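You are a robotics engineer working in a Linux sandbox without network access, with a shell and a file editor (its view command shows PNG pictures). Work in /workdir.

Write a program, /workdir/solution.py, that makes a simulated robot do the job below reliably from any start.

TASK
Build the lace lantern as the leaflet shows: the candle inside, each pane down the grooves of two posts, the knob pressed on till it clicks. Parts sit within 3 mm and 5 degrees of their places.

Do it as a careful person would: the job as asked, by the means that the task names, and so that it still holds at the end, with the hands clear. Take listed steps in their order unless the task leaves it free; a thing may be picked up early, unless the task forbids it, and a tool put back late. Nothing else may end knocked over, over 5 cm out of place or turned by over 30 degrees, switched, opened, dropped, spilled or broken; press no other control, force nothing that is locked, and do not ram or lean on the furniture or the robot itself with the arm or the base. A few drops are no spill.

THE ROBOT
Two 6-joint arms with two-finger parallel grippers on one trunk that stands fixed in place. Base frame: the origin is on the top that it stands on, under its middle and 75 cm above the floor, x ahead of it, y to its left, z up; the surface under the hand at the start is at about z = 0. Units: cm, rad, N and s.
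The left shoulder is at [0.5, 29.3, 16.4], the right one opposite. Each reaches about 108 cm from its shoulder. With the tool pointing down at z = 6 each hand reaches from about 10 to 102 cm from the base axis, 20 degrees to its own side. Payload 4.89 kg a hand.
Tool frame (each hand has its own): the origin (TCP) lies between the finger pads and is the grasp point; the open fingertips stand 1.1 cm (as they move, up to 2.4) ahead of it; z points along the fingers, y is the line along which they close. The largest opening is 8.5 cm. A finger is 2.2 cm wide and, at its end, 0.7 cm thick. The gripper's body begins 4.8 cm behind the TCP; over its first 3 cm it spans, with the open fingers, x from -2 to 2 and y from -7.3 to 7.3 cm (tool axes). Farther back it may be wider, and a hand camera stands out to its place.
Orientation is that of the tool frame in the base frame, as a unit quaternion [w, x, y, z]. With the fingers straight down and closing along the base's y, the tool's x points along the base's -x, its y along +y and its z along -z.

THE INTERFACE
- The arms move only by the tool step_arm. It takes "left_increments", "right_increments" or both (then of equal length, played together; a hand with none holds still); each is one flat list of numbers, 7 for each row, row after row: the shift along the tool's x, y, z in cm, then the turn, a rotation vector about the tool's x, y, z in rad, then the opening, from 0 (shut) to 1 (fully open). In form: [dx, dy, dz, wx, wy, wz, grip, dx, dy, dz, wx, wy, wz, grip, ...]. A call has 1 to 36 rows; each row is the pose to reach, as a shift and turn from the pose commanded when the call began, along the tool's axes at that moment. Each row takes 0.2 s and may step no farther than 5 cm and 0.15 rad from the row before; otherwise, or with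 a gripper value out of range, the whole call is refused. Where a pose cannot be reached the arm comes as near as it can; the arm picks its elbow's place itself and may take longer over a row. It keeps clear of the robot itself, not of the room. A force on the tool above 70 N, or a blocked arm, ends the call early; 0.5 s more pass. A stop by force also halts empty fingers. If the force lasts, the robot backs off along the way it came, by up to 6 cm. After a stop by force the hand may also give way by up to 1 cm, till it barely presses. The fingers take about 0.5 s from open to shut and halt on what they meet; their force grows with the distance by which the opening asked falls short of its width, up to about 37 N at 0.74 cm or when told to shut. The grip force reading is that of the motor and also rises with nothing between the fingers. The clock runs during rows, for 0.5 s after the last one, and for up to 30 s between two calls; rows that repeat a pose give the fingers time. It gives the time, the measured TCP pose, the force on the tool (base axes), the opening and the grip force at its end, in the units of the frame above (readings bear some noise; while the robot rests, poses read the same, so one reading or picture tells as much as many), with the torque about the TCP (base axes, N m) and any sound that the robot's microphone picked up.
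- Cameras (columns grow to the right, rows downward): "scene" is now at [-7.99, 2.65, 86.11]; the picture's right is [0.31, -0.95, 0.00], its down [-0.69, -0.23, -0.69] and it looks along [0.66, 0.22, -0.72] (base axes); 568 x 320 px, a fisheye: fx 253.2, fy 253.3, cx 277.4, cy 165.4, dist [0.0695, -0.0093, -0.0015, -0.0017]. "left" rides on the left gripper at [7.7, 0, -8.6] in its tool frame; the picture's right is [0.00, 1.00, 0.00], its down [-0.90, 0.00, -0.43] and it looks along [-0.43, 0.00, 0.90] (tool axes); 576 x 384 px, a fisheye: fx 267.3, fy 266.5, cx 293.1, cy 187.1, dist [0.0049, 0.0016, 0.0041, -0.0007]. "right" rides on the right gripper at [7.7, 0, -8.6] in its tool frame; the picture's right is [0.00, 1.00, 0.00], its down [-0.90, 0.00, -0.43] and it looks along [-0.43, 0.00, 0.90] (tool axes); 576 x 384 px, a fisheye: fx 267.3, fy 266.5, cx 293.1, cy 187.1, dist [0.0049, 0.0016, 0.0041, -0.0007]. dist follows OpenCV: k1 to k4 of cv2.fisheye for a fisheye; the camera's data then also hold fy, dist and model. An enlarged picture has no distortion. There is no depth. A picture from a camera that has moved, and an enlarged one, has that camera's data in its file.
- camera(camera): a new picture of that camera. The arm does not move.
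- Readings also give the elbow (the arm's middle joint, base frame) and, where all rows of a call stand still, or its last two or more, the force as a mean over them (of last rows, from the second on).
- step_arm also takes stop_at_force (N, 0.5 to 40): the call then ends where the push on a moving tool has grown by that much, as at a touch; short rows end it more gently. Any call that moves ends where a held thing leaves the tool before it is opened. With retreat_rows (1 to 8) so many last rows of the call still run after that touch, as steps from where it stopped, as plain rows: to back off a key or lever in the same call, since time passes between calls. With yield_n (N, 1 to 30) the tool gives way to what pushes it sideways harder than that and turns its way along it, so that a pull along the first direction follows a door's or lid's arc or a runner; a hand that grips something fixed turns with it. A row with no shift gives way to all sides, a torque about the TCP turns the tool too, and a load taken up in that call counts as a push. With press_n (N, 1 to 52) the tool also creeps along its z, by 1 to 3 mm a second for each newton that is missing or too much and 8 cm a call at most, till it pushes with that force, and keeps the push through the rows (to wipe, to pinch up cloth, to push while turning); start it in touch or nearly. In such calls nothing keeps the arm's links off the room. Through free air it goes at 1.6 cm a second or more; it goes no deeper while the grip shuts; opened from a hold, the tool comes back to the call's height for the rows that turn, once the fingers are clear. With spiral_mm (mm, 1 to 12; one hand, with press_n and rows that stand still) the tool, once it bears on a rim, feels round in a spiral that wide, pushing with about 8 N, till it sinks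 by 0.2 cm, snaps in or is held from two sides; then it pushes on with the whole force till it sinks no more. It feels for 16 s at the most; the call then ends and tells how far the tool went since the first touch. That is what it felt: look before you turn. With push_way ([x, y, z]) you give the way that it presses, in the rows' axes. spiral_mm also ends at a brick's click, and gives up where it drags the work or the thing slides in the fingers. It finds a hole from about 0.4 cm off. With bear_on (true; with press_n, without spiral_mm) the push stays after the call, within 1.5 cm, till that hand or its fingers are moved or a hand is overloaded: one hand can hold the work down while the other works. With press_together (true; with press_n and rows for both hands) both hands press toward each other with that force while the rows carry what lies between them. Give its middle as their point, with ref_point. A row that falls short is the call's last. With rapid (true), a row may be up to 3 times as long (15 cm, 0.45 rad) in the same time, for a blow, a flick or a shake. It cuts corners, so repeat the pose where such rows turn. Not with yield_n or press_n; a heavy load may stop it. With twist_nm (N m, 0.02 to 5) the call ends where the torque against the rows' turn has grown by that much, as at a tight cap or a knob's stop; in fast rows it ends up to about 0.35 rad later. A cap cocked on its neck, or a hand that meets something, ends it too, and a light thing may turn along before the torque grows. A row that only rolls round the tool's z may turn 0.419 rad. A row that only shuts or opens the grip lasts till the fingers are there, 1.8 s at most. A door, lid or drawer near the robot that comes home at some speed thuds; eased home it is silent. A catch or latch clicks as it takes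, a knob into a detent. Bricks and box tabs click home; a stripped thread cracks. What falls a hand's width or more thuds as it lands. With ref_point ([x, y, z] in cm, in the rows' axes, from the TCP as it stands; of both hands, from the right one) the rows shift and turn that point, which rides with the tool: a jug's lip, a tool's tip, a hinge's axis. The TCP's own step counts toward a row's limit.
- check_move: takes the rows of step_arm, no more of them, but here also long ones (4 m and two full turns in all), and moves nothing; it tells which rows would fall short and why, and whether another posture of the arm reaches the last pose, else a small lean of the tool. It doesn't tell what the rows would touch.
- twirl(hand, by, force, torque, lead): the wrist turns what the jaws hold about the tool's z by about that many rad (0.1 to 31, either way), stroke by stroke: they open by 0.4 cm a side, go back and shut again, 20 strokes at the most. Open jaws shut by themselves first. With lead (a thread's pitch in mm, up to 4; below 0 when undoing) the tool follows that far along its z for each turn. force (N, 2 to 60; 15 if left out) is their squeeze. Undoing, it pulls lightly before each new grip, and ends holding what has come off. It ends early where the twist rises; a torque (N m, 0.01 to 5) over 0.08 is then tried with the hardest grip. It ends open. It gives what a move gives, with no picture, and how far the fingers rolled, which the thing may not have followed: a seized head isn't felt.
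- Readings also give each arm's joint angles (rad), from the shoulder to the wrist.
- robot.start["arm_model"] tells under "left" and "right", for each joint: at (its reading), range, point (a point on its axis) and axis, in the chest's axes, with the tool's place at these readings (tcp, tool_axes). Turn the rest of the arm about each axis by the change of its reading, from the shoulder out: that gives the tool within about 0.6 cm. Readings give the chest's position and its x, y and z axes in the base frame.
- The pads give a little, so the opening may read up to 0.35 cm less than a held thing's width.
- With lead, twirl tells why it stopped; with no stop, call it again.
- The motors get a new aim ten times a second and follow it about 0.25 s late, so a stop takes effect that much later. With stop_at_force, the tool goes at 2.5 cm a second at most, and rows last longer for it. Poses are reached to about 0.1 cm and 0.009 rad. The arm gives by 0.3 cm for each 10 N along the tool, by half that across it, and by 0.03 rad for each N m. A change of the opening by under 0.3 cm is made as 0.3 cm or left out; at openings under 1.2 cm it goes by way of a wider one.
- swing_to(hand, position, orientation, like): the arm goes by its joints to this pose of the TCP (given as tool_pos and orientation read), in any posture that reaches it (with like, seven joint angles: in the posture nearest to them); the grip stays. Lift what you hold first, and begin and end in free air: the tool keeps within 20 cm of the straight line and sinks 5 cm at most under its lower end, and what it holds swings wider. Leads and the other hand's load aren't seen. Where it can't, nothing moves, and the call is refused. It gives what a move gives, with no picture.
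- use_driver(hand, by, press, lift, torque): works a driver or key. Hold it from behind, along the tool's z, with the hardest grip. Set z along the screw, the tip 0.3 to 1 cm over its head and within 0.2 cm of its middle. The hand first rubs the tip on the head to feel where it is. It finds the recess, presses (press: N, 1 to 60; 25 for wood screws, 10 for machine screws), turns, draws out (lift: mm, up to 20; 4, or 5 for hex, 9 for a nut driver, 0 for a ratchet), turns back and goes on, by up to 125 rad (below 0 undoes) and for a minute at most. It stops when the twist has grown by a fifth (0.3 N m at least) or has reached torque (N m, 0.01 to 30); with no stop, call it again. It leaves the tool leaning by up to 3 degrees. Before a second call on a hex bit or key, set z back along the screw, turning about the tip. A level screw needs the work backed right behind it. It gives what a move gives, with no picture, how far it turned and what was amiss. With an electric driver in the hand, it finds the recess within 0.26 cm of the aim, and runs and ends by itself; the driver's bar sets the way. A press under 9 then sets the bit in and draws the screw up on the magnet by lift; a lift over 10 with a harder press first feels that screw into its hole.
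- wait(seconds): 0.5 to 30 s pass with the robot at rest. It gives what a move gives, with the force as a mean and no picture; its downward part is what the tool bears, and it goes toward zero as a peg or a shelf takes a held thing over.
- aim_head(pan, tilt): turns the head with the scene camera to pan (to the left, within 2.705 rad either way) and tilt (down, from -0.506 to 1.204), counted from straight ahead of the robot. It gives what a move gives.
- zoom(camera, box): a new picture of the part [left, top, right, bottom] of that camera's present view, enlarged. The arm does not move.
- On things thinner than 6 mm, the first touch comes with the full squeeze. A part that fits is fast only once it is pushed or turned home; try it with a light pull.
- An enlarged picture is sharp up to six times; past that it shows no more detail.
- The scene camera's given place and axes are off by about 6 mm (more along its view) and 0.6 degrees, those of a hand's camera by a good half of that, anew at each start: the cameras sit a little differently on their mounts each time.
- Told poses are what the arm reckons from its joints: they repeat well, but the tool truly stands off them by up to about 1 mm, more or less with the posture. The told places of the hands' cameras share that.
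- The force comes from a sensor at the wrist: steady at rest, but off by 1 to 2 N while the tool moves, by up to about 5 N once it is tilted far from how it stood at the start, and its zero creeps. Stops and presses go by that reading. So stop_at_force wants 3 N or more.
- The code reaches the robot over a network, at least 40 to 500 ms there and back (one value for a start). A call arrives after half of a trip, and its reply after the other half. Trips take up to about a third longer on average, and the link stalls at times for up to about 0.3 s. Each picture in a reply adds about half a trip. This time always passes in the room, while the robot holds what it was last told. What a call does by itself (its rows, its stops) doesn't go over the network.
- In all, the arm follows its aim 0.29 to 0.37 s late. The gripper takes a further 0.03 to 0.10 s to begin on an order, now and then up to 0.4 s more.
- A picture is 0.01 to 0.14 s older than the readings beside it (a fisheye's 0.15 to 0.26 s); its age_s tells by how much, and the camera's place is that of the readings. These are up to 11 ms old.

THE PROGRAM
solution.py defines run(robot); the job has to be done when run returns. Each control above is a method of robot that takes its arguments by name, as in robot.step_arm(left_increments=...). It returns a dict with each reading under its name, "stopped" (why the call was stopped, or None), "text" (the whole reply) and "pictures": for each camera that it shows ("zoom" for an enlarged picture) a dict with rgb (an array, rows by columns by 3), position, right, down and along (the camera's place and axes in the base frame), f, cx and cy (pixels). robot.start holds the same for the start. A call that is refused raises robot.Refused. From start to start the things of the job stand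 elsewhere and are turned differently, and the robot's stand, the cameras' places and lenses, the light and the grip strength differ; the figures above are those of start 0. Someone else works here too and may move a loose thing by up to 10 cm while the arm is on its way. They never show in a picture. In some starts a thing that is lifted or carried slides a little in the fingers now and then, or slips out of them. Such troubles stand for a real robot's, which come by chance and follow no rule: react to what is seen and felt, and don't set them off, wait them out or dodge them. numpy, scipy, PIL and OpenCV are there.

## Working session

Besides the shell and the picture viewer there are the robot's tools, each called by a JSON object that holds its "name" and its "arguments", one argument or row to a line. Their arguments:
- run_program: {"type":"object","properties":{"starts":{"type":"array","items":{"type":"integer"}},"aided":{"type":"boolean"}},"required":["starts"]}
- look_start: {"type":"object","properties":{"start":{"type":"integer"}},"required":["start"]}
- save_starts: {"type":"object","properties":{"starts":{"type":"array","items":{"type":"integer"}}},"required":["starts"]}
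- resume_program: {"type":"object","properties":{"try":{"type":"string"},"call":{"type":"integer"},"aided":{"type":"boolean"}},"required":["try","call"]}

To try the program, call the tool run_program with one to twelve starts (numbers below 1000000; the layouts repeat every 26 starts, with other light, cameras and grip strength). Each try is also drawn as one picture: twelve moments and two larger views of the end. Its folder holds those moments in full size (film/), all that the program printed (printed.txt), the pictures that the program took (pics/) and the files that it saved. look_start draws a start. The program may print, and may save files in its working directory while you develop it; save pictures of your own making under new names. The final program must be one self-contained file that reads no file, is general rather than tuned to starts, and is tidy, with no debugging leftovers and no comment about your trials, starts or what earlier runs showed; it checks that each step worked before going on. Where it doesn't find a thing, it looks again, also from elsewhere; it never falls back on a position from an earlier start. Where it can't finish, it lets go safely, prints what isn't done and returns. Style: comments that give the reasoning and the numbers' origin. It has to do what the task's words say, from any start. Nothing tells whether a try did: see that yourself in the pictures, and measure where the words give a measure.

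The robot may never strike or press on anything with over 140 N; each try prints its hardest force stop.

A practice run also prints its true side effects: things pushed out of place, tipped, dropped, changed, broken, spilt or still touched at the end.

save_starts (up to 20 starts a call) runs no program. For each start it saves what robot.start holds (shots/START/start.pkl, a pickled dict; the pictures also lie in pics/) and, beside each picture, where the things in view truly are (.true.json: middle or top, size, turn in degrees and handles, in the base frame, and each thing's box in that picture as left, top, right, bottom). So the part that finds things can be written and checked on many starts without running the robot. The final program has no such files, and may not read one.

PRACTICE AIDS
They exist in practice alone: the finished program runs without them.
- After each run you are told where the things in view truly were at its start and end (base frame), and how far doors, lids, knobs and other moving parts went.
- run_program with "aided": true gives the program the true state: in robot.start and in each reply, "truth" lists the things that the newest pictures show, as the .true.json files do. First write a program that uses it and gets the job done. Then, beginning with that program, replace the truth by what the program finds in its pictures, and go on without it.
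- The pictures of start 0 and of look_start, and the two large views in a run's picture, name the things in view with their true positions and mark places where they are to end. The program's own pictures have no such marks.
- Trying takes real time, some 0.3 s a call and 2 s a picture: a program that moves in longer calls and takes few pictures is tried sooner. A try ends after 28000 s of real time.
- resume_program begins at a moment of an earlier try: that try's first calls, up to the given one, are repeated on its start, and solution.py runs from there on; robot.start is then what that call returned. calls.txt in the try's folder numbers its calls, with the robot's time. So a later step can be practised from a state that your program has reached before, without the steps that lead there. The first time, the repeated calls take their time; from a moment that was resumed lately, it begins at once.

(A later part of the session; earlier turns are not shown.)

View /workdir/dev/s2.png

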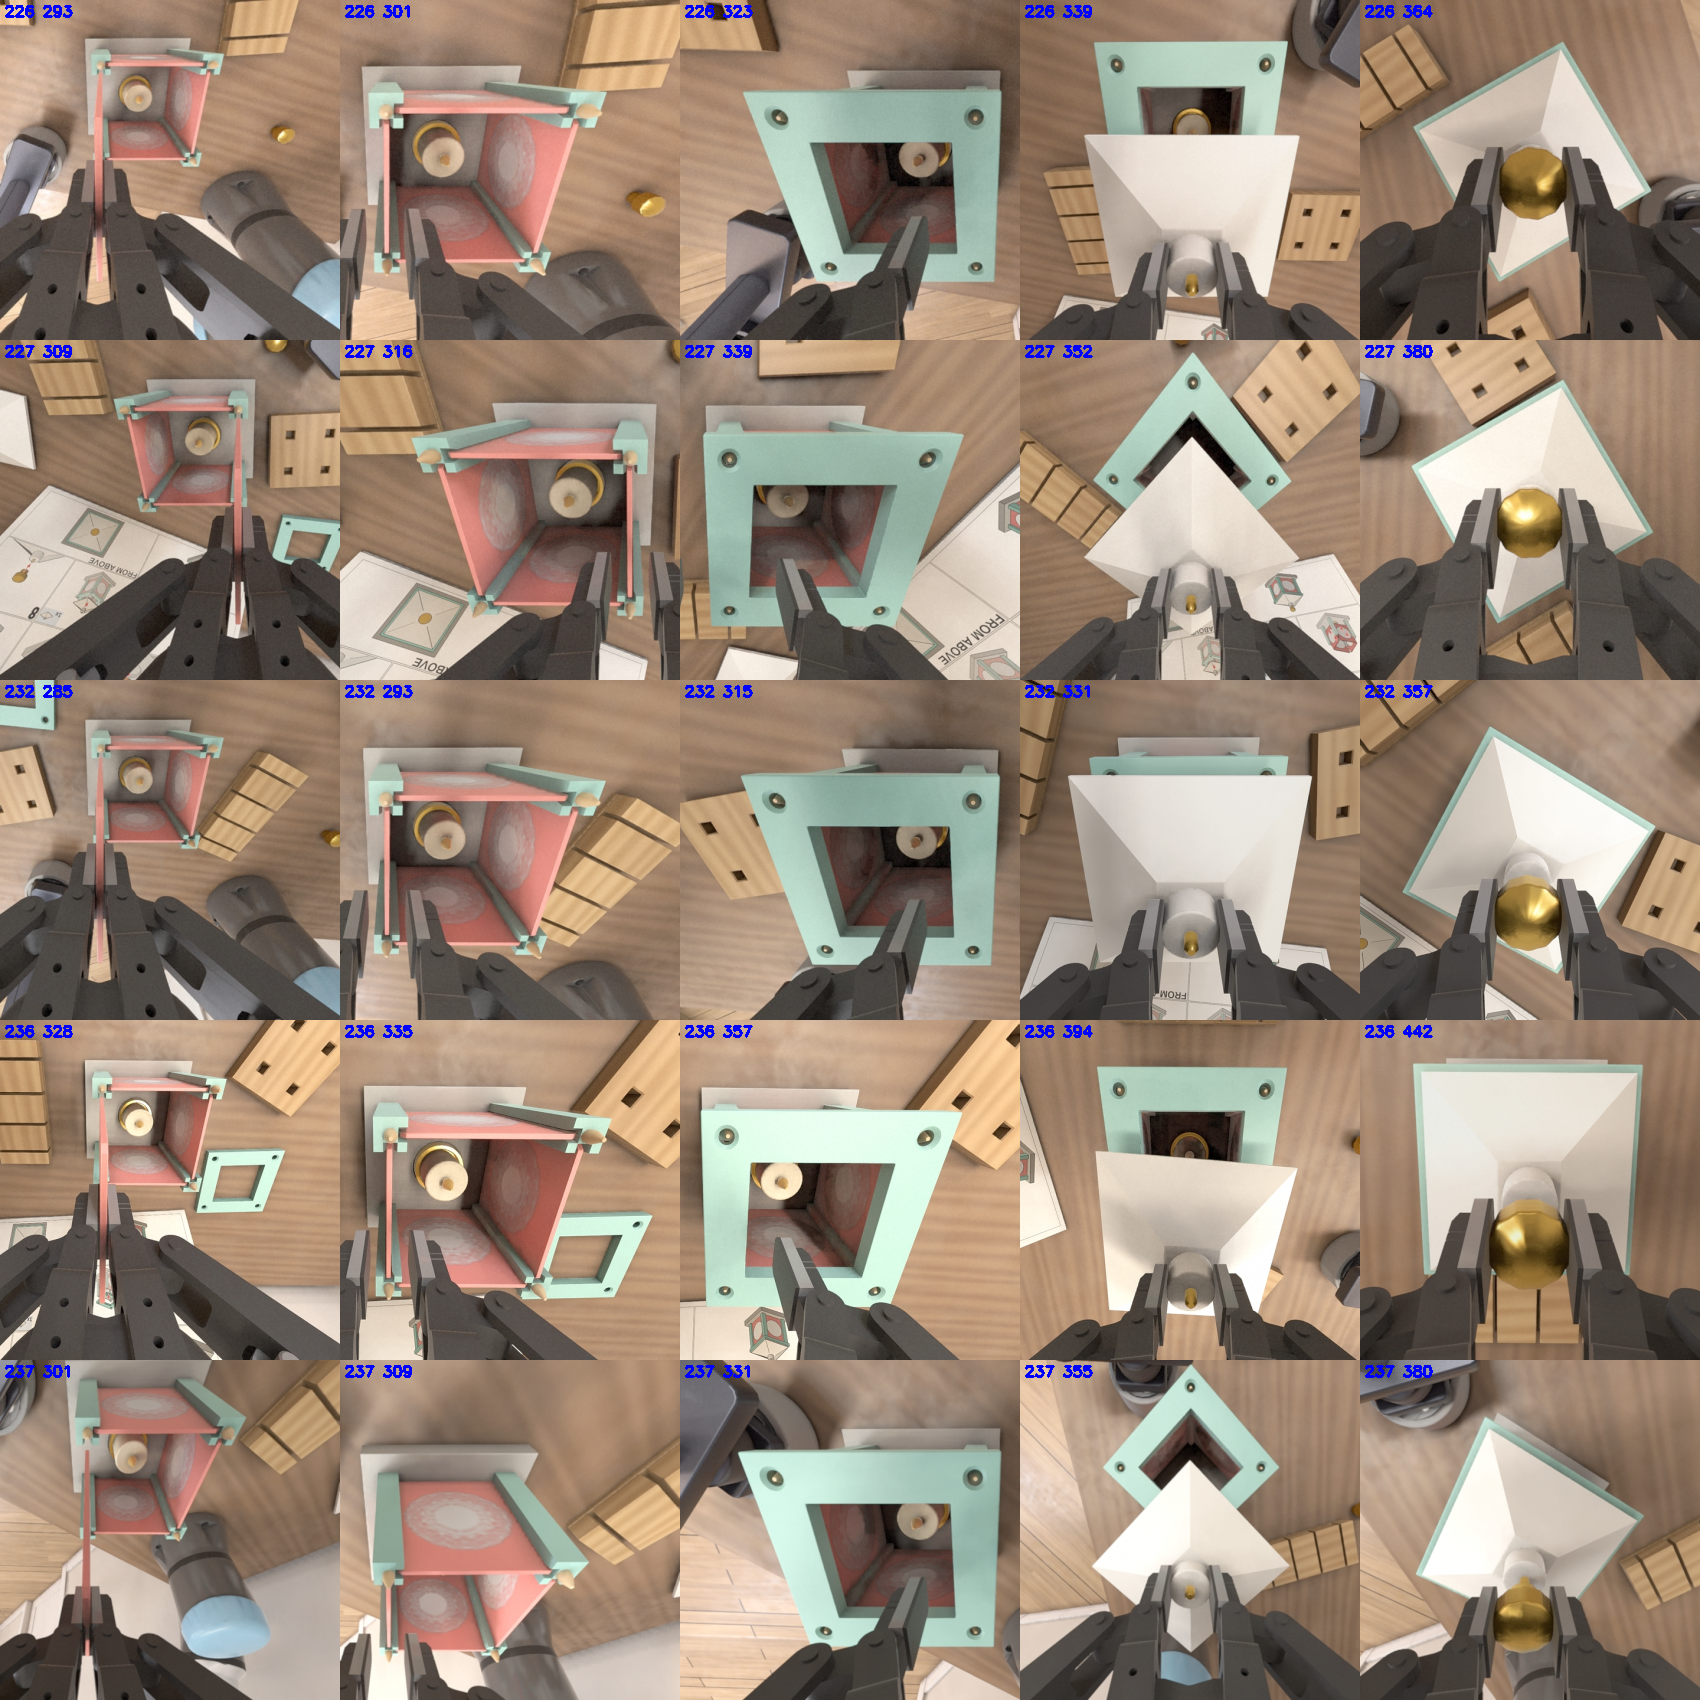

